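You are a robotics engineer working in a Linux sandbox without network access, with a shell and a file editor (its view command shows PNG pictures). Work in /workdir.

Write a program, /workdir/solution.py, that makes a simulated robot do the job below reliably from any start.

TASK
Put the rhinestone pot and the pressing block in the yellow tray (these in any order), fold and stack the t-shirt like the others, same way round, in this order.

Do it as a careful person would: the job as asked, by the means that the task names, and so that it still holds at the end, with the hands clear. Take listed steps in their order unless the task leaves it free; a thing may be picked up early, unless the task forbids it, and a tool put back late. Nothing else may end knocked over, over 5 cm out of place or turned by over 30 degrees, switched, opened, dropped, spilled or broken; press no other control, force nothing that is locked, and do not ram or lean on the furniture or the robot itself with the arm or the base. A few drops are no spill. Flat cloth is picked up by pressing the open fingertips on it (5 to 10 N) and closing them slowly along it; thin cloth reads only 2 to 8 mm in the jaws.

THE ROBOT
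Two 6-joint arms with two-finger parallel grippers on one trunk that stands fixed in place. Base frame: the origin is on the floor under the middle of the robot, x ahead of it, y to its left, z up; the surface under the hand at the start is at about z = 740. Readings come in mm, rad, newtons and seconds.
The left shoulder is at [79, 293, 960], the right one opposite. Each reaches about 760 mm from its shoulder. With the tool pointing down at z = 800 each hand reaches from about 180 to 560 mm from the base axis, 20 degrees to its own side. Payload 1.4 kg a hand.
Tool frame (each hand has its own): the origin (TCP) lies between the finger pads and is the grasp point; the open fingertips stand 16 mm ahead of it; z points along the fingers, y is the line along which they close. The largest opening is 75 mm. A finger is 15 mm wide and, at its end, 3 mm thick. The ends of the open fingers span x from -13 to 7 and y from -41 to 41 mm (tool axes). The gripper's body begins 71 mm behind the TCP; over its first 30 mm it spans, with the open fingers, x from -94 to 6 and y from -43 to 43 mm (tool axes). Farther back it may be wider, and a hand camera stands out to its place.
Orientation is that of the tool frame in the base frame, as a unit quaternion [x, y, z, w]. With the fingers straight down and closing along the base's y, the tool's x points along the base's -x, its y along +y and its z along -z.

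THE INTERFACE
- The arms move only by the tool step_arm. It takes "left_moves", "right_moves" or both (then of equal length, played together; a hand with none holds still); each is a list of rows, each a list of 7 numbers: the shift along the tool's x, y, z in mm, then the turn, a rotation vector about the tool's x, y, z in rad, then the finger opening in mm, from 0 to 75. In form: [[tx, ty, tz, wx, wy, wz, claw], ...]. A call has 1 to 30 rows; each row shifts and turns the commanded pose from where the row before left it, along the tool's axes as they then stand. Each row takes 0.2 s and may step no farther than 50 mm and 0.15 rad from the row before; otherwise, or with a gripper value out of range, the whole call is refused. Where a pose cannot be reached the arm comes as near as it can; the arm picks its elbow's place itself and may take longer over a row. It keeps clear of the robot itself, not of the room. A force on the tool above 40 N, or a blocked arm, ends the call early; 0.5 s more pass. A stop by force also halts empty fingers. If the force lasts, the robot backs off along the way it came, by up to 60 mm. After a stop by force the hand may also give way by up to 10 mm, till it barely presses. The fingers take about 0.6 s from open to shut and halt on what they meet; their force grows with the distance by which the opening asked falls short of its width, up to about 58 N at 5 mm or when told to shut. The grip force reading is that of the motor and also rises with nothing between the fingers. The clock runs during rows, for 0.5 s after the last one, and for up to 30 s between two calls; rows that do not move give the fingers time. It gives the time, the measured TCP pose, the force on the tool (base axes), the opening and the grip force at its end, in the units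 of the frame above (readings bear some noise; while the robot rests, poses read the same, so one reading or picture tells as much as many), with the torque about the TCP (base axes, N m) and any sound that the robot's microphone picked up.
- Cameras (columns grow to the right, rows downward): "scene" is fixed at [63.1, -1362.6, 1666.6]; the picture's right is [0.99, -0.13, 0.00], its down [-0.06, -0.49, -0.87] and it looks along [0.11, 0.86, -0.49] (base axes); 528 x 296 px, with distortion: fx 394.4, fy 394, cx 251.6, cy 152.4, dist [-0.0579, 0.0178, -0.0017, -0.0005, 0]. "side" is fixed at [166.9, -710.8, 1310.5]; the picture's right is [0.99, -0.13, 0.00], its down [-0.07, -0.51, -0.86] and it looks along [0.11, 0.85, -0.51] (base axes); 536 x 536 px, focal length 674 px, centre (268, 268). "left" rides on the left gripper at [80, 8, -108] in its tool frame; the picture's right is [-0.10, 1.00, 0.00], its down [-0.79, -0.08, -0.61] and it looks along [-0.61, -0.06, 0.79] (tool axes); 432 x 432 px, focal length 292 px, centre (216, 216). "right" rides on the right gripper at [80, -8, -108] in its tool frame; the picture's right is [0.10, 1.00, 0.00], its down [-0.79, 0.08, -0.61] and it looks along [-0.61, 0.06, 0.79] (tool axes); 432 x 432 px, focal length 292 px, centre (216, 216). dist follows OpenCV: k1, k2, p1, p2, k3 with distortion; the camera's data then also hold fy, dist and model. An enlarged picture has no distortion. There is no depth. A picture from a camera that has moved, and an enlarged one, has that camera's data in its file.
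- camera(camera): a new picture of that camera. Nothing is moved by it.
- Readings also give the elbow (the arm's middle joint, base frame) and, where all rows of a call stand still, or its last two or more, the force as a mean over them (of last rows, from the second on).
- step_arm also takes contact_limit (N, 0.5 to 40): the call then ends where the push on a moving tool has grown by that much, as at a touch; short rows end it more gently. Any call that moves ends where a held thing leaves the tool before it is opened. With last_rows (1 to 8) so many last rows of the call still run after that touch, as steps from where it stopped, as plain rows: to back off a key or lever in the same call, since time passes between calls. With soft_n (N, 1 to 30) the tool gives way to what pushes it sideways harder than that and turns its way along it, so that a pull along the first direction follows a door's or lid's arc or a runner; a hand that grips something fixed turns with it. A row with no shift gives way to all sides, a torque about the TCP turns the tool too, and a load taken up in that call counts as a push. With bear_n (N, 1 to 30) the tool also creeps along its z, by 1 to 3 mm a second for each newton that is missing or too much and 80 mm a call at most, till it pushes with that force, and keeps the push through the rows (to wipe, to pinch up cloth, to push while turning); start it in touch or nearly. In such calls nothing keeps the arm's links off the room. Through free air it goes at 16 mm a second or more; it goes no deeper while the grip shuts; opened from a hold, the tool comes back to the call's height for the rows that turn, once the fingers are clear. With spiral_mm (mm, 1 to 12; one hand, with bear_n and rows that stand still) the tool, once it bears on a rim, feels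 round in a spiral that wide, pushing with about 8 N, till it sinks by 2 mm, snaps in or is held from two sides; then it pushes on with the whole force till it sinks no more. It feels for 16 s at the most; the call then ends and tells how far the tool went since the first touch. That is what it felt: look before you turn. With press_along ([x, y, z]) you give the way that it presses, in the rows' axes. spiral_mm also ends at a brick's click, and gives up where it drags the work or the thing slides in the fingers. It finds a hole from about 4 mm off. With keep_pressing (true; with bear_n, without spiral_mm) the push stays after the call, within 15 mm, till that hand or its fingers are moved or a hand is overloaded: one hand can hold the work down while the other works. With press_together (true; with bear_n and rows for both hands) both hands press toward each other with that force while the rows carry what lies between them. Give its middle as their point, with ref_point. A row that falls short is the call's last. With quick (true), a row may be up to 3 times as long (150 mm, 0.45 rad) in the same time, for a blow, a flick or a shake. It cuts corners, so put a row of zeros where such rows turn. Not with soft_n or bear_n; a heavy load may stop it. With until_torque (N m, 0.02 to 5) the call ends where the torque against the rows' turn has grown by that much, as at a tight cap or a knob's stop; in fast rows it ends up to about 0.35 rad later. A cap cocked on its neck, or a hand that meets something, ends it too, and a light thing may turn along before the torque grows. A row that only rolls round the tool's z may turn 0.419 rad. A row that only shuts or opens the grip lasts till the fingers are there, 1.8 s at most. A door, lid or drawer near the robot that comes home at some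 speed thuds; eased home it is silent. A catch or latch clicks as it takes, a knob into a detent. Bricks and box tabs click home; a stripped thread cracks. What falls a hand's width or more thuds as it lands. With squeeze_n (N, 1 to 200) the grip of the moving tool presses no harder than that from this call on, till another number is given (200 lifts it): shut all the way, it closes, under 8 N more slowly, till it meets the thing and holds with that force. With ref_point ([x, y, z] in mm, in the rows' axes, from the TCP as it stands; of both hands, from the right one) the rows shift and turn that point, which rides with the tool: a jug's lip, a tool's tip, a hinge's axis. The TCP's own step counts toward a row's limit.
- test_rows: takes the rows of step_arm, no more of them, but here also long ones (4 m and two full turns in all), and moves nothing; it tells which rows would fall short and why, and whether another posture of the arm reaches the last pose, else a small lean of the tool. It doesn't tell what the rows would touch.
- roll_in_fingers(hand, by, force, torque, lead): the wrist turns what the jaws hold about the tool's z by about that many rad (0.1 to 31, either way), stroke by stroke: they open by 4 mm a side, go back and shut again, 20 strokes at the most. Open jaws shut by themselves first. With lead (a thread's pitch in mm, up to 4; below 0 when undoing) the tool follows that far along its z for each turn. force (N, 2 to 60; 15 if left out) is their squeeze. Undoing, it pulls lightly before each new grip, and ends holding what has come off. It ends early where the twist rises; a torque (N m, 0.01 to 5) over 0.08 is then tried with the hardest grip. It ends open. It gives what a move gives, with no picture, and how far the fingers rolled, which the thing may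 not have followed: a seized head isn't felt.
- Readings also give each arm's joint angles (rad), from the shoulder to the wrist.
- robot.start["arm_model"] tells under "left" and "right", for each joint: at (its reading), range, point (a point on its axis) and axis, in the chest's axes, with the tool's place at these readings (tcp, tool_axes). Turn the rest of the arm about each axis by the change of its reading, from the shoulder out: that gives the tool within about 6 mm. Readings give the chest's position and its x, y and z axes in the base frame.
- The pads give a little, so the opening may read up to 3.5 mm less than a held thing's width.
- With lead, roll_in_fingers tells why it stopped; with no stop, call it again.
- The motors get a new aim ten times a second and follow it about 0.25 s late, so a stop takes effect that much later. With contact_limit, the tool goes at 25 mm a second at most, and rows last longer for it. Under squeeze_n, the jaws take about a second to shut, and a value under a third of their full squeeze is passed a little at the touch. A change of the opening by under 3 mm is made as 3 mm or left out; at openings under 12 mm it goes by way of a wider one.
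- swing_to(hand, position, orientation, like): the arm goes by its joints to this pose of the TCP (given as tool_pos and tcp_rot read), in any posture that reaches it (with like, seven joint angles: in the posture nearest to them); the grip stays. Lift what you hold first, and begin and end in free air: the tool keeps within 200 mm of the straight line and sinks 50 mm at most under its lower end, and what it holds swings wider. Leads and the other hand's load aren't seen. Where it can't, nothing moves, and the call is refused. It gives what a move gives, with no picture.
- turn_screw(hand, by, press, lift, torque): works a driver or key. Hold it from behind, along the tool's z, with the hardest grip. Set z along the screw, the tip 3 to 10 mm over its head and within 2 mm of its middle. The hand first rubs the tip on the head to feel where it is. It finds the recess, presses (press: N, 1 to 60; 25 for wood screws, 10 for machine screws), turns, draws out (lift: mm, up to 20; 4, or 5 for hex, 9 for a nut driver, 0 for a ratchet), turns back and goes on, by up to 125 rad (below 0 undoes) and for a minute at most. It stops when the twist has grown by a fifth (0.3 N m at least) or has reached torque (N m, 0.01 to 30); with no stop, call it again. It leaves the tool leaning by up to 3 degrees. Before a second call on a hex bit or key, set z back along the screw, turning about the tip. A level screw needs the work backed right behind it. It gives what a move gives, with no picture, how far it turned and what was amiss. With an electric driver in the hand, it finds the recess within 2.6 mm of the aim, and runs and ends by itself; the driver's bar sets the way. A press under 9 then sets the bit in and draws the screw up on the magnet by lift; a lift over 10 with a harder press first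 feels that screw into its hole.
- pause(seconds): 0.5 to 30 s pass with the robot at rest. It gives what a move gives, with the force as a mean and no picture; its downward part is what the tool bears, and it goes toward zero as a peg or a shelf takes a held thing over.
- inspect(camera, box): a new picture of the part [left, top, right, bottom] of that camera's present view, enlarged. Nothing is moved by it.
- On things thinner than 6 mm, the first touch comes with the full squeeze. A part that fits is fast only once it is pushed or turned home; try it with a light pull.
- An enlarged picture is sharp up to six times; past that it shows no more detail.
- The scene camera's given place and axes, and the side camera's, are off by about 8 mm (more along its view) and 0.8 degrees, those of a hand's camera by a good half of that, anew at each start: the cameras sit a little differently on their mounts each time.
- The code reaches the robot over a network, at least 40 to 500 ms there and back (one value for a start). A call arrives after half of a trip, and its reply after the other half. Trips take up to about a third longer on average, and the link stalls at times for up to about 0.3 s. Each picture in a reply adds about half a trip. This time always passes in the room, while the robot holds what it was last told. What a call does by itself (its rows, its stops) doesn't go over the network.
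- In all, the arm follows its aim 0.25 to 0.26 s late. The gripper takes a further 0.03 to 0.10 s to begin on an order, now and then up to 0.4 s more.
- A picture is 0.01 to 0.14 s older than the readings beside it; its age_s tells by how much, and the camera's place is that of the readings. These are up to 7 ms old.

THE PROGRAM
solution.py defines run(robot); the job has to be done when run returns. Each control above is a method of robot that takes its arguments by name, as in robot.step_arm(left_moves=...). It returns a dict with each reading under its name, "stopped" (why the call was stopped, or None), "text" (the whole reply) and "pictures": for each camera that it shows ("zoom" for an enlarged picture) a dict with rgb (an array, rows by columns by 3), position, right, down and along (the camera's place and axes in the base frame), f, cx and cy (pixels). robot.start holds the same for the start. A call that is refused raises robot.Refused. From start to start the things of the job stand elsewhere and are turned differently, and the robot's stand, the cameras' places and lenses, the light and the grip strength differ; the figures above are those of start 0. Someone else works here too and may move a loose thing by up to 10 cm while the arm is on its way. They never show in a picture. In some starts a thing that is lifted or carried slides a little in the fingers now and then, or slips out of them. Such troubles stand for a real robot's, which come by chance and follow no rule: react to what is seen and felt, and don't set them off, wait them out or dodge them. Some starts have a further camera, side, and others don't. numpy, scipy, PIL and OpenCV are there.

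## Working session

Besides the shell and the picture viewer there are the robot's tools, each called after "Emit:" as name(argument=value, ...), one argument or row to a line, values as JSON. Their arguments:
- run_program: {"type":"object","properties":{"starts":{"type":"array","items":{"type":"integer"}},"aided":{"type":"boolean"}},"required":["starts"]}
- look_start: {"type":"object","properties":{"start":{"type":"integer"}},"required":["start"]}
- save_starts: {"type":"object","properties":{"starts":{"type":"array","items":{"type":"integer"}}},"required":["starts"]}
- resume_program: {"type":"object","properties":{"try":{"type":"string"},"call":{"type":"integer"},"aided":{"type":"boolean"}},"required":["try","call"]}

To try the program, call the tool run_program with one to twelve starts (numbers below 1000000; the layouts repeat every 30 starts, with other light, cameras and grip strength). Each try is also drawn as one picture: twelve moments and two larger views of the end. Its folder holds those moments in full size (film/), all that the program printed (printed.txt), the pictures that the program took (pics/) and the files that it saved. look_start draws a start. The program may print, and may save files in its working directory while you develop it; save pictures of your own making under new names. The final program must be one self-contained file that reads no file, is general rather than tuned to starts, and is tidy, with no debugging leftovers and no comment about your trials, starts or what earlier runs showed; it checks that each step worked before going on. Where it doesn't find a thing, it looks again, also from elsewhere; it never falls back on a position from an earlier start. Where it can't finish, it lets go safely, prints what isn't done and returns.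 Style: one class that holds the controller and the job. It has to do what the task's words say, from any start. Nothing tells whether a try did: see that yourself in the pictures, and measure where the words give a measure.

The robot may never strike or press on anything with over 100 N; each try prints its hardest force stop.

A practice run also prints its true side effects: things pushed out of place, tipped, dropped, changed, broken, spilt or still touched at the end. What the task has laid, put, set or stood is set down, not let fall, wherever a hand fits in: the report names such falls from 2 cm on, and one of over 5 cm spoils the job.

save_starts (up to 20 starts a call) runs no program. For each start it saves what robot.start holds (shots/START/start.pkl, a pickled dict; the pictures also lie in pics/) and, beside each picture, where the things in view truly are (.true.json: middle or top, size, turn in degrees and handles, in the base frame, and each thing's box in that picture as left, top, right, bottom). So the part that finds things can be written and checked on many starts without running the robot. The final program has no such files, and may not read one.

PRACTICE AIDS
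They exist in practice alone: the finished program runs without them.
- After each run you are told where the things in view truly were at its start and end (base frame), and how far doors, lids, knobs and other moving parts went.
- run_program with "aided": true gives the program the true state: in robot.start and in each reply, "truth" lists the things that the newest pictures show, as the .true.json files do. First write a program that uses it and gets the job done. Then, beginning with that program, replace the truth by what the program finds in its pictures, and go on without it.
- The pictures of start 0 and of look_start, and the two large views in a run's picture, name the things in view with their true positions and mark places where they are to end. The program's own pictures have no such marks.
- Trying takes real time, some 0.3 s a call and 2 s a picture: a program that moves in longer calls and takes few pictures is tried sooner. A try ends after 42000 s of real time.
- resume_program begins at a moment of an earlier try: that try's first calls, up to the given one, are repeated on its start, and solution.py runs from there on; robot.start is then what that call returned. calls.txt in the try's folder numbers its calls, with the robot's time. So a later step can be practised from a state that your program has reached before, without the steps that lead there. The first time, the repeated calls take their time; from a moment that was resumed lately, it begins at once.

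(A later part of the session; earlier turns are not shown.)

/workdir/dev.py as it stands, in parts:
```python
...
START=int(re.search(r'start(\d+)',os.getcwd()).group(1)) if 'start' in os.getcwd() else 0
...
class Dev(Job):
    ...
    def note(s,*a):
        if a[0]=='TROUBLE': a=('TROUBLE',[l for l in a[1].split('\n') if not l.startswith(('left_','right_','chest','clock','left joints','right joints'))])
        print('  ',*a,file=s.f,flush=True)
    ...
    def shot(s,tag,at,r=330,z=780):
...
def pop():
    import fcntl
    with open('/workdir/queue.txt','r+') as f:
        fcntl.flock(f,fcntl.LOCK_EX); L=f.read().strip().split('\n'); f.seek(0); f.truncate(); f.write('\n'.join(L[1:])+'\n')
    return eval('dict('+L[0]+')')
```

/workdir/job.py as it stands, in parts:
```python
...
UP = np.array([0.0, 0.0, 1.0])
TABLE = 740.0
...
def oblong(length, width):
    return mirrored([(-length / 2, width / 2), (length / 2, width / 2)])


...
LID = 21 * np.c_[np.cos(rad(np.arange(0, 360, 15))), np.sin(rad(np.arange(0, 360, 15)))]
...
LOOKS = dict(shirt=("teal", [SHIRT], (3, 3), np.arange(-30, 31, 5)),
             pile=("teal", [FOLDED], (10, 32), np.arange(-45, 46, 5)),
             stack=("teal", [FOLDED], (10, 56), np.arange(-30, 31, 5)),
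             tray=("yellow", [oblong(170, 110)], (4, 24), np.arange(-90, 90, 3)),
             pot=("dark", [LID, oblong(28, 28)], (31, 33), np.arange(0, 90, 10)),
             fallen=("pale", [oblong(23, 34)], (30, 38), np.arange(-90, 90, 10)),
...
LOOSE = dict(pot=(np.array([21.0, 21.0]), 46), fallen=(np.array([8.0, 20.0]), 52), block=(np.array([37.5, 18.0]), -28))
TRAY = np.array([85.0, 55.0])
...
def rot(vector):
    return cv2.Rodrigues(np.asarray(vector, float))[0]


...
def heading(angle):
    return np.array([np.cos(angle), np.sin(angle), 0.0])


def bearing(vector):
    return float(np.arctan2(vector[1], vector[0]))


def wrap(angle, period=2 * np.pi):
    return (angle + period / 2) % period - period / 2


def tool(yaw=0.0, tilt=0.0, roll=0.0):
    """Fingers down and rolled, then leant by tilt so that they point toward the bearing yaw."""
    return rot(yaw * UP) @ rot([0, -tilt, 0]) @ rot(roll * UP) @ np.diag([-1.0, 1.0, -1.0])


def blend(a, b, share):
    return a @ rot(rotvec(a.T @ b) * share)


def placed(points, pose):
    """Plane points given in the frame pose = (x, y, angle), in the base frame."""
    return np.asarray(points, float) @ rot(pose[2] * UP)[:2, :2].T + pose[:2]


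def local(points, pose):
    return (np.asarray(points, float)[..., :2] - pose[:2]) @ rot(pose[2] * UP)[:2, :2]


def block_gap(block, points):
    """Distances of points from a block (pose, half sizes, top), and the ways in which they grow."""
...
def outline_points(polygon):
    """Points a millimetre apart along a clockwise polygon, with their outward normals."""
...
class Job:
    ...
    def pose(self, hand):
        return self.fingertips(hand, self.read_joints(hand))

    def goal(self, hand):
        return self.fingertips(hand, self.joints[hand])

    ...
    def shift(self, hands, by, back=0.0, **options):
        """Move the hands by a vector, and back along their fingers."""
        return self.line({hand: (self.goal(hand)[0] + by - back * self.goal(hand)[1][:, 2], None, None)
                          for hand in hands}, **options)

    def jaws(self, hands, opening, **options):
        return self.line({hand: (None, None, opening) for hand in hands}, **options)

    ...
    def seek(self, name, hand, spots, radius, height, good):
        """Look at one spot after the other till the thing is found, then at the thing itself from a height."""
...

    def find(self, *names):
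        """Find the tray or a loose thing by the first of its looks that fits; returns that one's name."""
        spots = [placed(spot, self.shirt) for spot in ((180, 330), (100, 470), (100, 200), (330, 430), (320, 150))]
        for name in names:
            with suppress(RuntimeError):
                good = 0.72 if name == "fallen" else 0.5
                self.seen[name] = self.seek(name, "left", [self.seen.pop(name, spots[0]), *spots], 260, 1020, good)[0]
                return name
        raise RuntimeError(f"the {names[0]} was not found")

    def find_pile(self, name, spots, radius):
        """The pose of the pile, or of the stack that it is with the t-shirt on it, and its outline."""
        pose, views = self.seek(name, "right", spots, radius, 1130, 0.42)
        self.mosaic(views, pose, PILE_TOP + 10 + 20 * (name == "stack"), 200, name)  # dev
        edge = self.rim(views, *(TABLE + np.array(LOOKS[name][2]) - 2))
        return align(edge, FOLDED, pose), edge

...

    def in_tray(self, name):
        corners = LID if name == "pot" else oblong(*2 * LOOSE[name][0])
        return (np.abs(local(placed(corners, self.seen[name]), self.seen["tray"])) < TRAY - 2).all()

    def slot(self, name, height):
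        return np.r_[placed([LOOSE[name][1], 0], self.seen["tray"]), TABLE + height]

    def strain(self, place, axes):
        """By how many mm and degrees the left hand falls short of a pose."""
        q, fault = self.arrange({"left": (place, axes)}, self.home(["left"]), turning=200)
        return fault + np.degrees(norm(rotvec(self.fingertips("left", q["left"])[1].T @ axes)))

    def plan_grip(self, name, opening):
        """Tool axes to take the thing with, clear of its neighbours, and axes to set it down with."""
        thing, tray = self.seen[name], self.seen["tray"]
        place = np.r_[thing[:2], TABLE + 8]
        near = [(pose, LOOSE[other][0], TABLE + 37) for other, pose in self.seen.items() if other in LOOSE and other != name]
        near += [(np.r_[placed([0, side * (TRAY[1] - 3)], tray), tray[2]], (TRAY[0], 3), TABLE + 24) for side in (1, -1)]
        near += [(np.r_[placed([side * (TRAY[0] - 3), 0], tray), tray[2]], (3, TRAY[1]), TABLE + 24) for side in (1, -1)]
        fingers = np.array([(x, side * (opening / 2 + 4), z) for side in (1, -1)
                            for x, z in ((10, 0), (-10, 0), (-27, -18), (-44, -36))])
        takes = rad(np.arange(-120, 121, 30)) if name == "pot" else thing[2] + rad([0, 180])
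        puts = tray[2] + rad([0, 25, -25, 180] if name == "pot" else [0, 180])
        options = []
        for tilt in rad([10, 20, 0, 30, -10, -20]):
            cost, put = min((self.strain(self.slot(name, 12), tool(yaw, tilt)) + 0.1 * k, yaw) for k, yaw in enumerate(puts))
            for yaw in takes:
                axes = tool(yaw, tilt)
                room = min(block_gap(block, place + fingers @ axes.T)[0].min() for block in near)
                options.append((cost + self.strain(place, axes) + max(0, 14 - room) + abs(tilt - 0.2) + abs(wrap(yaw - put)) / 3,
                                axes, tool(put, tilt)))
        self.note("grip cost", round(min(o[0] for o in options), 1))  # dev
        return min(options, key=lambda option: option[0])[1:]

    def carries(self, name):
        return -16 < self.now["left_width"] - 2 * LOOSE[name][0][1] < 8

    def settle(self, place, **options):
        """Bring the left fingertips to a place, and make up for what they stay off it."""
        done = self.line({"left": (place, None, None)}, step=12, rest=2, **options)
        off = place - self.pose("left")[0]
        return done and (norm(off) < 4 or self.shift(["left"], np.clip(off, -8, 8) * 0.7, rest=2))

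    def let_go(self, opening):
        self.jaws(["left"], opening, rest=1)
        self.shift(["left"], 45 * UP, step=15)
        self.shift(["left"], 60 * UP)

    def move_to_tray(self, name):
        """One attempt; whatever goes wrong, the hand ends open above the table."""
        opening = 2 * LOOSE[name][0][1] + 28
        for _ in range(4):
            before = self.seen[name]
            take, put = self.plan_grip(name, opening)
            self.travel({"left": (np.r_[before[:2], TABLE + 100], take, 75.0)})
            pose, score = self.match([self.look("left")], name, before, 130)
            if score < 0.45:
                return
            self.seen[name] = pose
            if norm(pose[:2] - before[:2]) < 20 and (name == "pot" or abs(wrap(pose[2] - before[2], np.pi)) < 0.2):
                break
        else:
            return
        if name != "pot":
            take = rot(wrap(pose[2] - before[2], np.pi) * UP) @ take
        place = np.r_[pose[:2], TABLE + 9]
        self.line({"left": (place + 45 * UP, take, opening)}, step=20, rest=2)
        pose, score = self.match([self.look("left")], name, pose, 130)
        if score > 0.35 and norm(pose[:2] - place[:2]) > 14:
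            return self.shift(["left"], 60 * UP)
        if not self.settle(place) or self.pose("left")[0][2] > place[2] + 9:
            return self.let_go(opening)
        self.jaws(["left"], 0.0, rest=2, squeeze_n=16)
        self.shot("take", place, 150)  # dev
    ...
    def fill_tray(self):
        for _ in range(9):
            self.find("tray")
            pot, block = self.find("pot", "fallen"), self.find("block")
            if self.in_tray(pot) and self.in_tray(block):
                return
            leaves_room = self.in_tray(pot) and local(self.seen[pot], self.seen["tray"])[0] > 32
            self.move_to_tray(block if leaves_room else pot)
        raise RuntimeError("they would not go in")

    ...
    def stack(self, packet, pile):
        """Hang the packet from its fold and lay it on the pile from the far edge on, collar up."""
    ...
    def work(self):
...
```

```bash
cd /workdir && python - <<'E'
s=open('job.py').read()
a=s.index("    def find(self, *names):"); b=s.index("    def find_pile(")
s=s[:a]+'''    def find(self, *names):
        """Find the tray or a loose thing by the first of its looks that fits; returns that one's name."""
        spots = [self.seen.pop(name) for name in names if name in self.seen]
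        spots += [placed(spot, self.shirt) for spot in ((180, 330), (100, 470), (100, 200), (330, 430), (320, 150))]
        for name in names:
            with suppress(RuntimeError):
                self.seen[name] = self.seek(name, "left", spots, 260, 1020, 0.72 if name == "fallen" else 0.5)[0]
                return name
        raise RuntimeError(f"the {names[0]} was not found")

'''+s[b:]
a=s.index("    def in_tray(self, name):"); b=s.index("    def slot(")
s=s[:a]+'''    def footprint(self, name):
        outline = placed(LID if name == "pot" else outline_points(oblong(*2 * LOOSE[name][0]))[0], self.seen[name])
        return np.c_[outline, np.full(len(outline), TABLE)]

    def in_tray(self, name):
        return (np.abs(local(self.footprint(name), self.seen["tray"])) < TRAY - 2).all()

    def room(self, name, points):
        """How far points stay from the tray's walls and from the loose things other than this one."""
        tray = self.seen["tray"]
        near = [(self.seen[other], LOOSE[other][0], TABLE + 37) for other in LOOSE if other in self.seen and other != name]
        for side in (1, -1):
            near += [(np.r_[placed([0, side * (TRAY[1] - 3)], tray), tray[2]], (TRAY[0], 3), TABLE + 24),
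                     (np.r_[placed([side * (TRAY[0] - 3), 0], tray), tray[2]], (3, TRAY[1]), TABLE + 24)]
        return min(block_gap(block, points)[0].min() for block in near)

'''+s[b:]
a=s.index("    def plan_grip("); b=s.index("    def settle(")
s=s[:a]+'''    def plan_grip(self, name, opening):
        """Tool axes to take the thing with and to set it down with, and the room that the closing fingers have."""
        thing, tray = self.seen[name], self.seen["tray"]
        place = np.r_[thing[:2], TABLE + 8]
        fingers = np.array([(x, side * y, z) for y in np.linspace(LOOSE[name][0][1], opening / 2 + 4, 5) for side in (1, -1)
                            for x, z in ((10, 0), (-10, 0), (-27, -18), (-44, -36))])
        takes = rad(np.arange(-120, 121, 30)) if name == "pot" else thing[2] + rad([0, 180])
        puts = tray[2] + rad([0, 25, -25, 180] if name == "pot" else [0, 180])
        options = []
        for tilt in rad([10, 20, 0, 30, -10, -20]):
            cost, put = min((self.strain(self.slot(name, 12), tool(yaw, tilt)) + 0.1 * k, yaw) for k, yaw in enumerate(puts))
            for yaw in takes:
                axes = tool(yaw, tilt)
                room = self.room(name, place + fingers @ axes.T)
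                options.append((cost + self.strain(place, axes) + max(0, 14 - room) + abs(tilt - 0.2) + abs(wrap(yaw - put)) / 3,
                                axes, tool(put, tilt), room))
        self.note("grip cost, room", [round(float(v), 1) for v in min(options, key=lambda option: option[0])[::3]])  # dev
        return min(options, key=lambda option: option[0])[1:]

    def nudge(self, name, axes):
        """Draw a thing by its top away from what stands too close for the fingers."""
        thing, footprint = self.seen[name], self.footprint(name)
        handy = heading(bearing(placed([140, 330], self.shirt) - thing[:2]))
        way = max((heading(angle) for angle in rad(np.arange(0, 360, 15))),
                  key=lambda way: sum(self.room(name, footprint + by * way) for by in (10, 20, 30)) + 8 * way @ handy)
        top = np.r_[thing[:2], TABLE + LOOKS[name][2][1]] - 4 * way
        self.note("NUDGE", name, thing[:2].round(), way.round(2))  # dev
        self.line({"left": (top + 25 * UP, axes, 8.0)}, step=20, rest=2)
        self.line({"left": (top, None, None)}, rows=5, rest=1, push=(0, 4))
        self.shot("nudge", top, 150)  # dev
        self.line({"left": (top + 34 * way, None, None)}, step=5, rest=1, push=(4, 4))
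        self.shot("nudged", top, 150)  # dev
        self.shift(["left"], 80 * UP, step=15)

    def carries(self, name):
        return -16 < self.now["left_width"] - 2 * LOOSE[name][0][1] < 2.5

'''+s[b:]
s=s.replace("            take, put = self.plan_grip(name, opening)\n","            take, put, room = self.plan_grip(name, opening)\n")
s=s.replace('''        if name != "pot":
            take = rot(wrap(pose[2] - before[2], np.pi) * UP) @ take
''','''        if room < 4:
            return self.nudge(name, take)
        if name != "pot":
            take = rot(wrap(pose[2] - before[2], np.pi) * UP) @ take
''')
s=s.replace("        for _ in range(9):\n            self.find(\"tray\")","        for _ in range(12):\n            self.find(\"tray\")")
open('job.py','w').write(s)
E
cat > t.py <<'E'
class Drop(Dev):
    """practice: lets the thing go on its way, at a given distance outside the tray's edge"""
    plan=[]
    def line(s,t,**k):
        if inspect.stack(0)[1].function=='move_to_tray' and k==dict(step=20,rest=2) and s.width['left']<1 and s.plan:
            name='pot' if s.now['left_width']>38 else 'block'
            if s.plan[0][0]==name:
                _,gap=s.plan.pop(0); a,A=s.goal('left'); b,B,_=t['left']
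                for f in np.linspace(0,1,101):
                    p=a+(b-a)*f
                    if (np.abs(local(p,s.seen['tray']))-TRAY).max()<gap: break
                super().line({'left':(p,blend(A,B,f),None)},step=20,rest=1)
                s.note('TEST drop',name,gap,p.round()); s.jaws(['left'],62.,rest=2); s.shot('drop',p,150); return False
        return super().line(t,**k)
    def find(s,*n):
        try: return super().find(*n)
        finally: s.note('TRUE',[(t['name'],t['centre'],t.get('yaw'),t.get('size')) for t in s.truth if 'centre' in t and n[0] in t['name']])
    def fold_and_stack(s): s.shot('end',s.seen['tray'],150)
PLANS={209:[('pot',22),('block',24)],215:[('pot',8),('block',0)],186:[('pot',-4),('block',30)],212:[('pot',-28),('block',14)],
       213:[('pot',25),('block',36)],214:[('pot',14),('block',-15)],216:[('pot',2),('block',20)],217:[('pot',-12),('block',8)]}
def run(robot):
    Dev.V={}
    d=Drop(robot); d.plan=list(PLANS[START])
    try: d.work()
    except Exception: d.note(traceback.format_exc()); print('CRASH')
E
cp t.py old/t_drop.py; cat job.py dev.py t.py > solution.py; python -c "import solution"; sed -i 's/^PLANS=.*/PLANS={209:[("pot",22),("block",24)],155:[("pot",8),("block",0)],186:[("pot",-4),("block",30)],152:[("pot",-28),("block",14)],/; s/^       213:.*/       153:[("pot",25),("block",36)],154:[("pot",14),("block",-15)],156:[("pot",2),("block",20)],157:[("pot",-12),("block",8)]}/' t.py;  cat job.py dev.py t.py > solution.py; python -c "import solution;print(solution.PLANS)"
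```

```text
{209: [('pot', 22), ('block', 24)], 155: [('pot', 8), ('block', 0)], 186: [('pot', -4), ('block', 30)], 152: [('pot', -28), ('block', 14)], 153: [('pot', 25), ('block', 36)], 154: [('pot', 14), ('block', -15)], 156: [('pot', 2), ('block', 20)], 157: [('pot', -12), ('block', 8)]}
```

Emit:
run_program(
  starts=[209,155,186,152,153,154,156,157],
  aided=true,
)

```text
start 209: the program ran to its end; ended at 230 s after 128 calls; force stops 0; side effects: pressing block was let fall 4 cm into its place; picture: runs/034_start209/film.png
truly, at the start (base frame, mm): rhinestone pot middle [546.0, 283.0, 756.0], turned -20.0 degrees; yellow tray top [587.0, 168.0, 744.0], turned -90.0 degrees; pressing block middle [375.0, 134.0, 753.0], turned -12.0 degrees; teal t-shirt middle [543.0, -170.0, 742.0], its own corners (two of the hem, then the upper outer ends) [[312.0, -337.0, 742.0], [312.0, -4.0, 742.0], [658.0, 82.0, 743.0], [658.0, -422.0, 743.0]], the middle of its top edge [746.0, -170.0, 742.0], 100% lying open; yellow tray middle [587.0, 168.0, 752.0], turned -90.0 degrees
truly, at the end (base frame, mm): rhinestone pot middle [636.0, 169.0, 761.0], turned 70.0 degrees; yellow tray top [587.0, 168.0, 744.0], turned -90.0 degrees; pressing block middle [462.0, 162.0, 758.0], turned -56.0 degrees; teal t-shirt middle [543.0, -170.0, 742.0], its own corners (two of the hem, then the upper outer ends) [[312.0, -337.0, 742.0], [312.0, -4.0, 742.0], [658.0, 82.0, 743.0], [658.0, -422.0, 743.0]], the middle of its top edge [746.0, -170.0, 742.0], 100% lying open; folded teal t-shirt middle [448.0, -546.0, 771.0], turned -88.0 degrees; folded teal t-shirt middle [459.0, -553.0, 750.0], turned -90.0 degrees; yellow tray middle [587.0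, 168.0, 752.0], turned -90.0 degrees
Not done: putting the pot and the block in the tray; folding and stacking the t-shirt (the block was not found).

start 155: the program ran to its end; ended at 169 s after 91 calls; force stops 0; side effects: rhinestone pot was let fall 3 cm into its place; picture: runs/034_start155/film.png
truly, at the start (base frame, mm): rhinestone pot middle [334.0, 239.0, 756.0], turned 15.0 degrees; yellow tray top [537.0, 218.0, 744.0], turned -90.0 degrees; pressing block middle [370.0, 146.0, 753.0], turned -131.0 degrees; teal t-shirt middle [493.0, -120.0, 742.0], its own corners (two of the hem, then the upper outer ends) [[262.0, -287.0, 742.0], [262.0, 46.0, 742.0], [608.0, 132.0, 743.0], [608.0, -372.0, 743.0]], the middle of its top edge [696.0, -120.0, 742.0], 100% lying open; yellow tray middle [537.0, 218.0, 752.0], turned -90.0 degrees
truly, at the end (base frame, mm): rhinestone pot middle [396.0, 232.0, 761.0], turned 83.0 degrees; yellow tray top [537.0, 218.0, 744.0], turned -90.0 degrees; pressing block middle [370.0, 146.0, 753.0], turned -131.0 degrees; teal t-shirt middle [493.0, -120.0, 742.0], its own corners (two of the hem, then the upper outer ends) [[262.0, -287.0, 742.0], [262.0, 46.0, 742.0], [608.0, 132.0, 743.0], [608.0, -372.0, 743.0]], the middle of its top edge [696.0, -120.0, 742.0], 100% lying open; folded teal t-shirt middle [439.0, -488.0, 771.0], turned -94.0 degrees; folded teal t-shirt middle [448.0, -500.0, 750.0], turned -97.0 degrees; yellow tray middle [537.0, 218.0, 752.0], turned -90.0 degrees
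Not done: putting the pot and the block in the tray; folding and stacking the t-shirt (the pot was not found).

start 186: the program ran to its end; ended at 340 s after 217 calls; force stops 0; side effects: none; picture: runs/034_start186/film.png
truly, at the start (base frame, mm): rhinestone pot middle [507.0, 419.0, 756.0], turned -152.0 degrees; yellow tray top [587.0, 268.0, 744.0], turned -90.0 degrees; pressing block middle [425.0, 195.0, 753.0], turned -82.0 degrees; teal t-shirt middle [543.0, -70.0, 742.0], its own corners (two of the hem, then the upper outer ends) [[312.0, -237.0, 742.0], [312.0, 96.0, 742.0], [658.0, 182.0, 743.0], [658.0, -322.0, 743.0]], the middle of its top edge [746.0, -70.0, 742.0], 100% lying open; yellow tray middle [587.0, 268.0, 752.0], turned -90.0 degrees
truly, at the end (base frame, mm): rhinestone pot middle [632.0, 271.0, 765.0], turned -91.0 degrees; yellow tray top [591.0, 269.0, 744.0], turned -90.0 degrees; pressing block middle [425.0, 195.0, 753.0], turned -82.0 degrees; teal t-shirt middle [543.0, -70.0, 742.0], its own corners (two of the hem, then the upper outer ends) [[312.0, -237.0, 742.0], [312.0, 96.0, 742.0], [658.0, 182.0, 743.0], [658.0, -322.0, 743.0]], the middle of its top edge [746.0, -70.0, 742.0], 100% lying open; folded teal t-shirt middle [470.0, -454.0, 771.0], turned -66.0 degrees; folded teal t-shirt middle [483.0, -458.0, 750.0], turned -69.0 degrees; yellow tray middle [591.0, 269.0, 752.0], turned -90.0 degrees
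Not done: putting the pot and the block in the tray; folding and stacking the t-shirt (the pot was not found).

start 152: the program ran to its end; ended at 224 s after 135 calls; force stops 0; side effects: none; picture: runs/034_start152/film.png
truly, at the start (base frame, mm): rhinestone pot middle [457.0, 309.0, 756.0], turned -174.0 degrees; yellow tray top [587.0, 218.0, 744.0], turned -90.0 degrees; pressing block middle [384.0, 151.0, 753.0], turned 147.0 degrees; teal t-shirt middle [543.0, -120.0, 742.0], its own corners (two of the hem, then the upper outer ends) [[312.0, -287.0, 742.0], [312.0, 46.0, 742.0], [658.0, 132.0, 743.0], [658.0, -372.0, 743.0]], the middle of its top edge [746.0, -120.0, 742.0], 100% lying open; yellow tray middle [587.0, 218.0, 752.0], turned -90.0 degrees
truly, at the end (base frame, mm): rhinestone pot middle [621.0, 230.0, 760.0], turned -83.0 degrees; yellow tray top [588.0, 218.0, 744.0], turned -90.0 degrees; pressing block middle [544.0, 221.0, 757.0], turned 180.0 degrees; teal t-shirt middle [543.0, -120.0, 742.0], its own corners (two of the hem, then the upper outer ends) [[312.0, -287.0, 742.0], [312.0, 46.0, 742.0], [658.0, 132.0, 743.0], [658.0, -372.0, 743.0]], the middle of its top edge [746.0, -120.0, 742.0], 100% lying open; folded teal t-shirt middle [494.0, -527.0, 771.0], turned -97.0 degrees; folded teal t-shirt middle [503.0, -542.0, 750.0], turned -100.0 degrees; yellow tray middle [588.0, 218.0, 752.0], turned -90.0 degrees

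start 153: the program ran to its end; ended at 264 s after 135 calls; force stops 0; side effects: none; picture: runs/034_start153/film.png
truly, at the start (base frame, mm): rhinestone pot middle [350.0, 287.0, 756.0], turned -122.0 degrees; yellow tray top [487.0, 318.0, 744.0], turned -90.0 degrees; pressing block middle [293.0, 425.0, 753.0], turned -49.0 degrees; teal t-shirt middle [443.0, -20.0, 742.0], its own corners (two of the hem, then the upper outer ends) [[212.0, -187.0, 742.0], [212.0, 146.0, 742.0], [558.0, 232.0, 743.0], [558.0, -272.0, 743.0]], the middle of its top edge [646.0, -20.0, 742.0], 100% lying open; yellow tray middle [487.0, 318.0, 752.0], turned -90.0 degrees
truly, at the end (base frame, mm): rhinestone pot middle [531.0, 320.0, 760.0], turned -139.0 degrees; yellow tray top [487.0, 318.0, 744.0], turned -90.0 degrees; pressing block middle [459.0, 319.0, 757.0], turned 0.0 degrees; teal t-shirt middle [443.0, -20.0, 742.0], its own corners (two of the hem, then the upper outer ends) [[212.0, -187.0, 742.0], [212.0, 146.0, 742.0], [558.0, 232.0, 743.0], [558.0, -272.0, 743.0]], the middle of its top edge [646.0, -20.0, 742.0], 100% lying open; yellow tray middle [487.0, 318.0, 752.0], turned -90.0 degrees; folded teal t-shirt middle [509.0, -414.0, 771.0], turned -96.0 degrees; folded teal t-shirt middle [518.0, -428.0, 750.0], turned -99.0 degrees

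start 154: the program ran to its end; ended at 141 s after 93 calls; force stops 0; side effects: rhinestone pot was let fall 3 cm into its place; picture: runs/034_start154/film.png
truly, at the start (base frame, mm): rhinestone pot middle [345.0, 410.0, 756.0], turned 151.0 degrees; yellow tray top [487.0, 318.0, 744.0], turned -90.0 degrees; pressing block middle [311.0, 236.0, 753.0], turned -24.0 degrees; teal t-shirt middle [443.0, -20.0, 742.0], its own corners (two of the hem, then the upper outer ends) [[212.0, -187.0, 742.0], [212.0, 146.0, 742.0], [558.0, 232.0, 743.0], [558.0, -272.0, 743.0]], the middle of its top edge [646.0, -20.0, 742.0], 100% lying open; yellow tray middle [487.0, 318.0, 752.0], turned -90.0 degrees
truly, at the end (base frame, mm): 
Not done: putting the pot and the block in the tray; folding and stacking the t-shirt (the pot was not found).

start 156: the program ran to its end; ended at 155 s after 93 calls; force stops 0; side effects: rhinestone pot was let fall 2 cm into its place; picture: runs/034_start156/film.png
truly, at the start (base frame, mm): rhinestone pot middle [507.0, 419.0, 756.0], turned -152.0 degrees; yellow tray top [587.0, 268.0, 744.0], turned -90.0 degrees; pressing block middle [425.0, 195.0, 753.0], turned -82.0 degrees; teal t-shirt middle [543.0, -70.0, 742.0], its own corners (two of the hem, then the upper outer ends) [[312.0, -237.0, 742.0], [312.0, 96.0, 742.0], [658.0, 182.0, 743.0], [658.0, -322.0, 743.0]], the middle of its top edge [746.0, -70.0, 742.0], 100% lying open; yellow tray middle [587.0, 268.0, 752.0], turned -90.0 degrees
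truly, at the end (base frame, mm): rhinestone pot middle [600.0, 373.0, 761.0], turned -173.0 degrees; yellow tray top [587.0, 268.0, 744.0], turned -90.0 degrees; pressing block middle [425.0, 195.0, 753.0], turned -82.0 degrees; teal t-shirt middle [543.0, -70.0, 742.0], its own corners (two of the hem, then the upper outer ends) [[312.0, -237.0, 742.0], [312.0, 96.0, 742.0], [658.0, 182.0, 743.0], [658.0, -322.0, 743.0]], the middle of its top edge [746.0, -70.0, 742.0], 100% lying open; folded teal t-shirt middle [470.0, -454.0, 771.0], turned -66.0 degrees; folded teal t-shirt middle [483.0, -458.0, 750.0], turned -69.0 degrees; yellow tray middle [587.0, 268.0, 752.0], turned -90.0 degrees
Not done: putting the pot and the block in the tray; folding and stacking the t-shirt (the pot was not found).

start 157: the program ran to its end; ended at 300 s after 166 calls; force stops 0; side effects: none; picture: runs/034_start157/film.png
truly, at the start (base frame, mm): rhinestone pot middle [365.0, 263.0, 756.0], turned 100.0 degrees; yellow tray top [587.0, 168.0, 744.0], turned -90.0 degrees; pressing block middle [417.0, 172.0, 753.0], turned 12.0 degrees; teal t-shirt middle [543.0, -170.0, 742.0], its own corners (two of the hem, then the upper outer ends) [[312.0, -337.0, 742.0], [312.0, -4.0, 742.0], [658.0, 82.0, 743.0], [658.0, -422.0, 743.0]], the middle of its top edge [746.0, -170.0, 742.0], 100% lying open; yellow tray middle [587.0, 168.0, 752.0], turned -90.0 degrees
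truly, at the end (base frame, mm): rhinestone pot middle [509.0, 211.0, 781.0], turned 102.0 degrees; yellow tray top [587.0, 168.0, 744.0], turned -90.0 degrees; pressing block middle [417.0, 172.0, 753.0], turned 12.0 degrees; teal t-shirt middle [543.0, -170.0, 742.0], its own corners (two of the hem, then the upper outer ends) [[312.0, -337.0, 742.0], [312.0, -4.0, 742.0], [658.0, 82.0, 743.0], [658.0, -422.0, 743.0]], the middle of its top edge [746.0, -170.0, 742.0], 100% lying open; folded teal t-shirt middle [474.0, -576.0, 771.0], turned -68.0 degrees; folded teal t-shirt middle [487.0, -578.0, 750.0], turned -71.0 degrees; yellow tray middle [587.0, 168.0, 752.0], turned -90.0 degrees
Not done: putting the pot and the block in the tray; folding and stacking the t-shirt (they would not go in).
```

```bash
cd /workdir && for d in runs/034_*; do echo "== $d"; sed -n '/TEST drop/,$p' $d/log.txt | grep -E 'TEST|TRUE|NUDGE|grip cost|match (pot|block|fallen)|TROUBLE' | cut -c1-150 | awk '{printf "%s;", $0} /TRUE|TEST|NUDGE/{print ""}' | sed 's/   */ /g; s/match //g' | grep -v 'yellow tray' | cut -c1-420 | head -14; done; python - <<'E'
import cv2,glob,numpy as np
rows=[]
for d in sorted(glob.glob('/workdir/runs/034_*')):
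    fs=sorted(glob.glob(d+'/s*_*.png'),key=lambda f:int(f.split('/')[-1][1:].split('_')[0])); fs=[f for f in fs if 'take' not in f and 'put' not in f][:7]
    ims=[]
    for f in fs:
        im=cv2.resize(cv2.imread(f),(200,200)); cv2.putText(im,d[-3:]+' '+f.split('/')[-1][:-4],(3,14),0,0.45,(255,255,255),1); ims.append(im)
    ims+=[np.zeros((200,200,3),np.uint8)]*(7-len(ims)); rows.append(np.hstack(ims))
cv2.imwrite('/workdir/v.png',np.vstack(rows))
E
```

```text
== runs/034_start152
 TEST drop pot -28 [572. 245. 793.];
 pot [584. 248.] 10.0 0.49; pot [582. 242.] 10.0 0.65; TRUE [('rhinestone pot', [588.0, 245.0, 761.0], -174.0, [42.0, 42.0, 33.0])];
 block [372. 152.] -35.0 0.89; TRUE [('pressing block', [384.0, 151.0, 753.0], 147.0, [75.0, 36.0, 26.0])];
 pot [614. 232.] 10.0 0.52; pot [616. 232.] 10.0 0.53; TRUE [('rhinestone pot', [621.0, 230.0, 761.0], -83.0, [42.0, 42.0, 33.0])];
 block [372. 152.] -35.0 0.89; TRUE [('pressing block', [384.0, 151.0, 753.0], 147.0, [75.0, 36.0, 26.0])];
 grip cost, room [0.2, 75.0]; block [372. 152.] -35.0 0.9; block [372. 152.] -35.0 0.89; TEST drop block 14 [481. 191. 792.];
 pot [614. 232.] 10.0 0.52; pot [616. 232.] 10.0 0.54; TRUE [('rhinestone pot', [621.0, 230.0, 760.0], -83.0, [42.0, 42.0, 33.0])];
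 block [474. 188.] -15.0 0.82; block [472. 188.] -15.0 0.81; TRUE [('pressing block', [478.0, 187.0, 768.0], 165.0, [75.0, 36.0, 26.0])];
 pot [614. 232.] 10.0 0.46; pot [618. 232.] 10.0 0.5; pot [616. 230.] 10.0 0.45; pot [618. 232.] 10.0 0.54; TRUE [('rhinestone pot', [621.0, 230.0, 760.0], -83.0, [42.0, 42.0, 33.0])];
 block [536. 220.] 0.0 0.84; TRUE [('pressing block', [544.0, 221.0, 757.0], 180.0, [75.0, 36.0, 26.0])];
== runs/034_start153
 TEST drop pot 25 [359. 340. 792.];
 pot [352. 362.] 40.0 0.62; pot [352. 360.] 40.0 0.64; TRUE [('rhinestone pot', [367.0, 345.0, 757.0], -143.0, [42.0, 42.0, 33.0])];
 block [270. 434.] -50.0 0.88; TRUE [('pressing block', [293.0, 425.0, 753.0], -49.0, [75.0, 36.0, 26.0])];
 pot [516. 342.] 40.0 0.72; TRUE [('rhinestone pot', [531.0, 320.0, 761.0], -139.0, [42.0, 42.0, 33.0])];
 block [270. 436.] -50.0 0.88; TRUE [('pressing block', [293.0, 425.0, 753.0], -49.0, [75.0, 36.0, 26.0])];
 grip cost, room [0.3, 77.8]; block [272. 436.] -50.0 0.88; block [274. 436.] -50.0 0.87; TEST drop block 36 [347. 393. 792.];
 pot [516. 340.] 40.0 0.73; TRUE [('rhinestone pot', [531.0, 320.0, 761.0], -139.0, [42.0, 42.0, 33.0])];
 block [326. 392.] -35.0 0.88; TRUE [('pressing block', [346.0, 378.0, 753.0], -37.0, [75.0, 36.0, 26.0])];
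 pot [516. 342.] 40.0 0.68; TRUE [('rhinestone pot', [531.0, 320.0, 760.0], -139.0, [42.0, 42.0, 33.0])];
 block [444. 338.] 0.0 0.86; TRUE [('pressing block', [459.0, 319.0, 757.0], 0.0, [75.0, 36.0, 26.0])];
== runs/034_start154
 TEST drop pot 14 [387. 387. 793.];
 TRUE [];
 pot [282. 254.] 80.0 0.34; pot [282. 252.] 80.0 0.31; pot [286. 252.] 50.0 0.27; pot [280. 256.] 50.0 0.36; pot [282. 252.] 80.0 0.31; pot [170. 182.] 70.0 0.26; pot [540. 264.] 40.0 0.22; pot [420. 284.] 20.0 0.17; fallen [422. 180.] -90.0 0.5; fallen [428. 166.] -90.0 0.53; fallen [426. 174.] -90.0 0.5; fallen [428. 164.] -90.0 0.51; fallen [476. 254.] -90.0 0.53; fallen [434. 174.] -90.0 0.53; fallen [422. 166.] 
== runs/034_start155
 TEST drop pot 8 [447. 231. 792.];
 pot [372. 236.] 20.0 0.44; pot [376. 236.] 20.0 0.42; pot [374. 236.] 20.0 0.39; pot [376. 234.] 20.0 0.4; pot [372. 240.] 80.0 0.35; pot [376. 234.] 20.0 0.4; pot [376. 234.] 20.0 0.48; pot [376. 236.] 20.0 0.39; pot [590. 170.] 40.0 0.23; pot [476. 190.] 80.0 0.19; fallen [204. 124.] -10.0 0.62; fallen [100. 90.] -90.0 0.0; fallen [478. 80.] -90.0 0.51; fallen [482. 68.] -90.0 0.53; fallen [256. 458.] 0.0 0.52; fa
== runs/034_start156
 TEST drop pot 2 [578. 333. 793.];
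 pot [408. 232.] 70.0 0.34; pot [408. 226.] 10.0 0.35; pot [572. 382.] 10.0 0.36; pot [578. 382.] 50.0 0.31; pot [404. 234.] 70.0 0.35; pot [408. 226.] 70.0 0.35; pot [404. 218.] 40.0 0.26; pot [576. 382.] 50.0 0.33; pot [580. 384.] 50.0 0.28; pot [614. 176.] 30.0 0.17; fallen [578. 212.] -70.0 0.52; fallen [530. 132.] -90.0 0.51; fallen [526. 132.] -90.0 0.51; fallen [528. 122.] -80.0 0.5; fallen [294. 508.] 0.0 0.5
== runs/034_start157
 TEST drop pot -12 [516. 211. 794.];
 pot [528. 208.] 10.0 0.5; pot [524. 208.] 10.0 0.48; pot [526. 212.] 10.0 0.5; pot [516. 210.] 10.0 0.56; TRUE [('rhinestone pot', [509.0, 211.0, 781.0], 102.0, [42.0, 42.0, 33.0])];
 block [416. 172.] 10.0 0.84; TRUE [('pressing block', [417.0, 172.0, 753.0], 12.0, [75.0, 36.0, 26.0])];
 pot [522. 210.] 10.0 0.51; pot [516. 210.] 10.0 0.55; TRUE [('rhinestone pot', [509.0, 211.0, 781.0], 102.0, [42.0, 42.0, 33.0])];
 block [418. 170.] 10.0 0.83; TRUE [('pressing block', [417.0, 172.0, 753.0], 12.0, [75.0, 36.0, 26.0])];
 pot [524. 210.] 10.0 0.53; pot [514. 210.] 10.0 0.58; TRUE [('rhinestone pot', [509.0, 211.0, 781.0], 102.0, [42.0, 42.0, 33.0])];
 block [416. 172.] 5.0 0.83; TRUE [('pressing block', [417.0, 172.0, 753.0], 12.0, [75.0, 36.0, 26.0])];
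 pot [524. 210.] 10.0 0.53; pot [516. 210.] 10.0 0.57; TRUE [('rhinestone pot', [509.0, 211.0, 781.0], 102.0, [42.0, 42.0, 33.0])];
 block [418. 172.] 10.0 0.83; TRUE [('pressing block', [417.0, 172.0, 753.0], 12.0, [75.0, 36.0, 26.0])];
 pot [524. 210.] 10.0 0.54; pot [516. 210.] 10.0 0.57; TRUE [('rhinestone pot', [509.0, 211.0, 781.0], 102.0, [42.0, 42.0, 33.0])];
 block [418. 172.] 10.0 0.83; TRUE [('pressing block', [417.0, 172.0, 753.0], 12.0, [75.0, 36.0, 26.0])];
 pot [524. 210.] 10.0 0.54; pot [516. 210.] 10.0 0.55; TRUE [('rhinestone pot', [509.0, 211.0, 781.0], 102.0, [42.0, 42.0, 33.0])];
 block [418. 172.] 5.0 0.84; TRUE [('pressing block', [417.0, 172.0, 753.0], 12.0, [75.0, 36.0, 26.0])];
 pot [522. 210.] 10.0 0.54; pot [516. 210.] 10.0 0.56; TRUE [('rhinestone pot', [509.0, 211.0, 781.0], 102.0, [42.0, 42.0, 33.0])];
== runs/034_start186
 TEST drop pot -4 [582. 327. 793.];
 pot [554. 304.] 80.0 0.46; pot [560. 304.] 80.0 0.42; pot [558. 304.] 20.0 0.35; pot [562. 304.] 80.0 0.41; pot [404. 232.] 70.0 0.33; pot [408. 226.] 70.0 0.32; pot [404. 220.] 40.0 0.28; pot [406. 224.] 10.0 0.31; pot [560. 304.] 80.0 0.45; pot [562. 304.] 80.0 0.42; pot [568. 306.] 10.0 0.29; pot [562. 302.] 80.0 0.46; fallen [570. 298.] 70.0 0.88; fallen [572. 302.] 70.0 0.88; TRUE [('rhinestone pot', [579.0, 28
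 block [418. 202.] -85.0 0.85; TRUE [('pressing block', [425.0, 195.0, 753.0], -82.0, [75.0, 36.0, 26.0])];
 grip cost, room [10.9, 3.9]; fallen [580. 312.] 60.0 0.48; NUDGE fallen [580. 312.] [-0. -1. 0.];
 pot [408. 228.] 70.0 0.31; pot [408. 224.] 10.0 0.33; pot [408. 228.] 10.0 0.34; pot [406. 224.] 70.0 0.32; pot [404. 232.] 40.0 0.34; pot [406. 226.] 40.0 0.33; pot [404. 222.] 40.0 0.28; pot [406. 224.] 10.0 0.32; pot [542. 248.] 10.0 0.25; pot [540. 246.] 40.0 0.35; pot [544. 244.] 20.0 0.26; fallen [552. 250.] -70.0 0.78; fallen [552. 248.] -70.0 0.87; TRUE [('rhinestone pot', [563.0, 242.0, 764.0], -155.0, [42.
 block [416. 200.] -85.0 0.84; TRUE [('pressing block', [425.0, 195.0, 753.0], -82.0, [75.0, 36.0, 26.0])];
 grip cost, room [16.9, -2.1]; fallen [558. 246.] -60.0 0.67; NUDGE fallen [558. 246.] [0. 1. 0.];
 pot [408. 224.] 10.0 0.34; pot [408. 222.] 10.0 0.31; pot [408. 226.] 10.0 0.34; pot [406. 224.] 10.0 0.32; pot [404. 232.] 40.0 0.33; pot [406. 226.] 70.0 0.33; pot [548. 260.] 10.0 0.29; pot [588. 232.] 0.0 0.23; pot [554. 272.] 40.0 0.23; pot [552. 260.] 20.0 0.37; pot [584. 230.] 0.0 0.23; fallen [562. 262.] -70.0 0.77; fallen [566. 262.] -70.0 0.88; TRUE [('rhinestone pot', [575.0, 254.0, 765.0], -160.0, [42.0,
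 block [418. 200.] -85.0 0.84; TRUE [('pressing block', [425.0, 195.0, 753.0], -82.0, [75.0, 36.0, 26.0])];
 pot [634. 282.] 50.0 0.26; pot [406. 224.] 10.0 0.34; pot [406. 222.] 10.0 0.31; pot [404. 230.] 40.0 0.33; pot [406. 226.] 70.0 0.31; pot [404. 220.] 40.0 0.28; pot [634. 278.] 60.0 0.25; pot [638. 286.] 50.0 0.22; fallen [626. 278.] 0.0 0.67; fallen [628. 278.] 0.0 0.68; fallen [604. 278.] 0.0 0.66; fallen [630. 280.] 0.0 0.67; fallen [290. 510.] 0.0 0.53; fallen [180. 510.] -90.0 0.0; fallen [294. -16.] 10.0 0.56
== runs/034_start209
 TEST drop pot 22 [579. 244. 793.];
 pot [574. 246.] 60.0 0.53; pot [572. 240.] 60.0 0.6; TRUE [('rhinestone pot', [567.0, 244.0, 757.0], -20.0, [42.0, 42.0, 33.0])];
 block [380. 136.] -10.0 0.87; TRUE [('pressing block', [375.0, 134.0, 753.0], -12.0, [75.0, 36.0, 26.0])];
 pot [574. 244.] 60.0 0.56; pot [572. 244.] 60.0 0.66; TRUE [('rhinestone pot', [567.0, 244.0, 757.0], -20.0, [42.0, 42.0, 33.0])];
 block [382. 134.] -10.0 0.87; TRUE [('pressing block', [375.0, 134.0, 753.0], -12.0, [75.0, 36.0, 26.0])];
 pot [644. 168.] 60.0 0.6; TRUE [('rhinestone pot', [636.0, 169.0, 761.0], 70.0, [42.0, 42.0, 33.0])];
 block [380. 132.] -10.0 0.87; TRUE [('pressing block', [375.0, 134.0, 753.0], -12.0, [75.0, 36.0, 26.0])];
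 grip cost, room [0.1, 86.6]; block [382. 132.] -15.0 0.88; block [378. 134.] -15.0 0.87; TEST drop block 24 [483. 150. 793.];
 pot [642. 170.] 70.0 0.61; TRUE [('rhinestone pot', [636.0, 169.0, 761.0], 70.0, [42.0, 42.0, 33.0])];
 block [246. 250.] 0.0 0.39; block [334. 316.] 25.0 0.21; block [474. 166.] -40.0 0.38; block [480. 168.] -60.0 0.48; block [476. 168.] -60.0 0.36; block [470. 160.] -60.0 0.46; block [ 488. -160.] -25.0 0.28; block [470. 162.] -40.0 0.37; block [478. 164.] -60.0 0.45; block [856. 80.] 15.0 0.27; TRUE [('pressing block', [462.0, 162.0, 758.0], -56.0, [75.0, 36.0, 26.0])];
```

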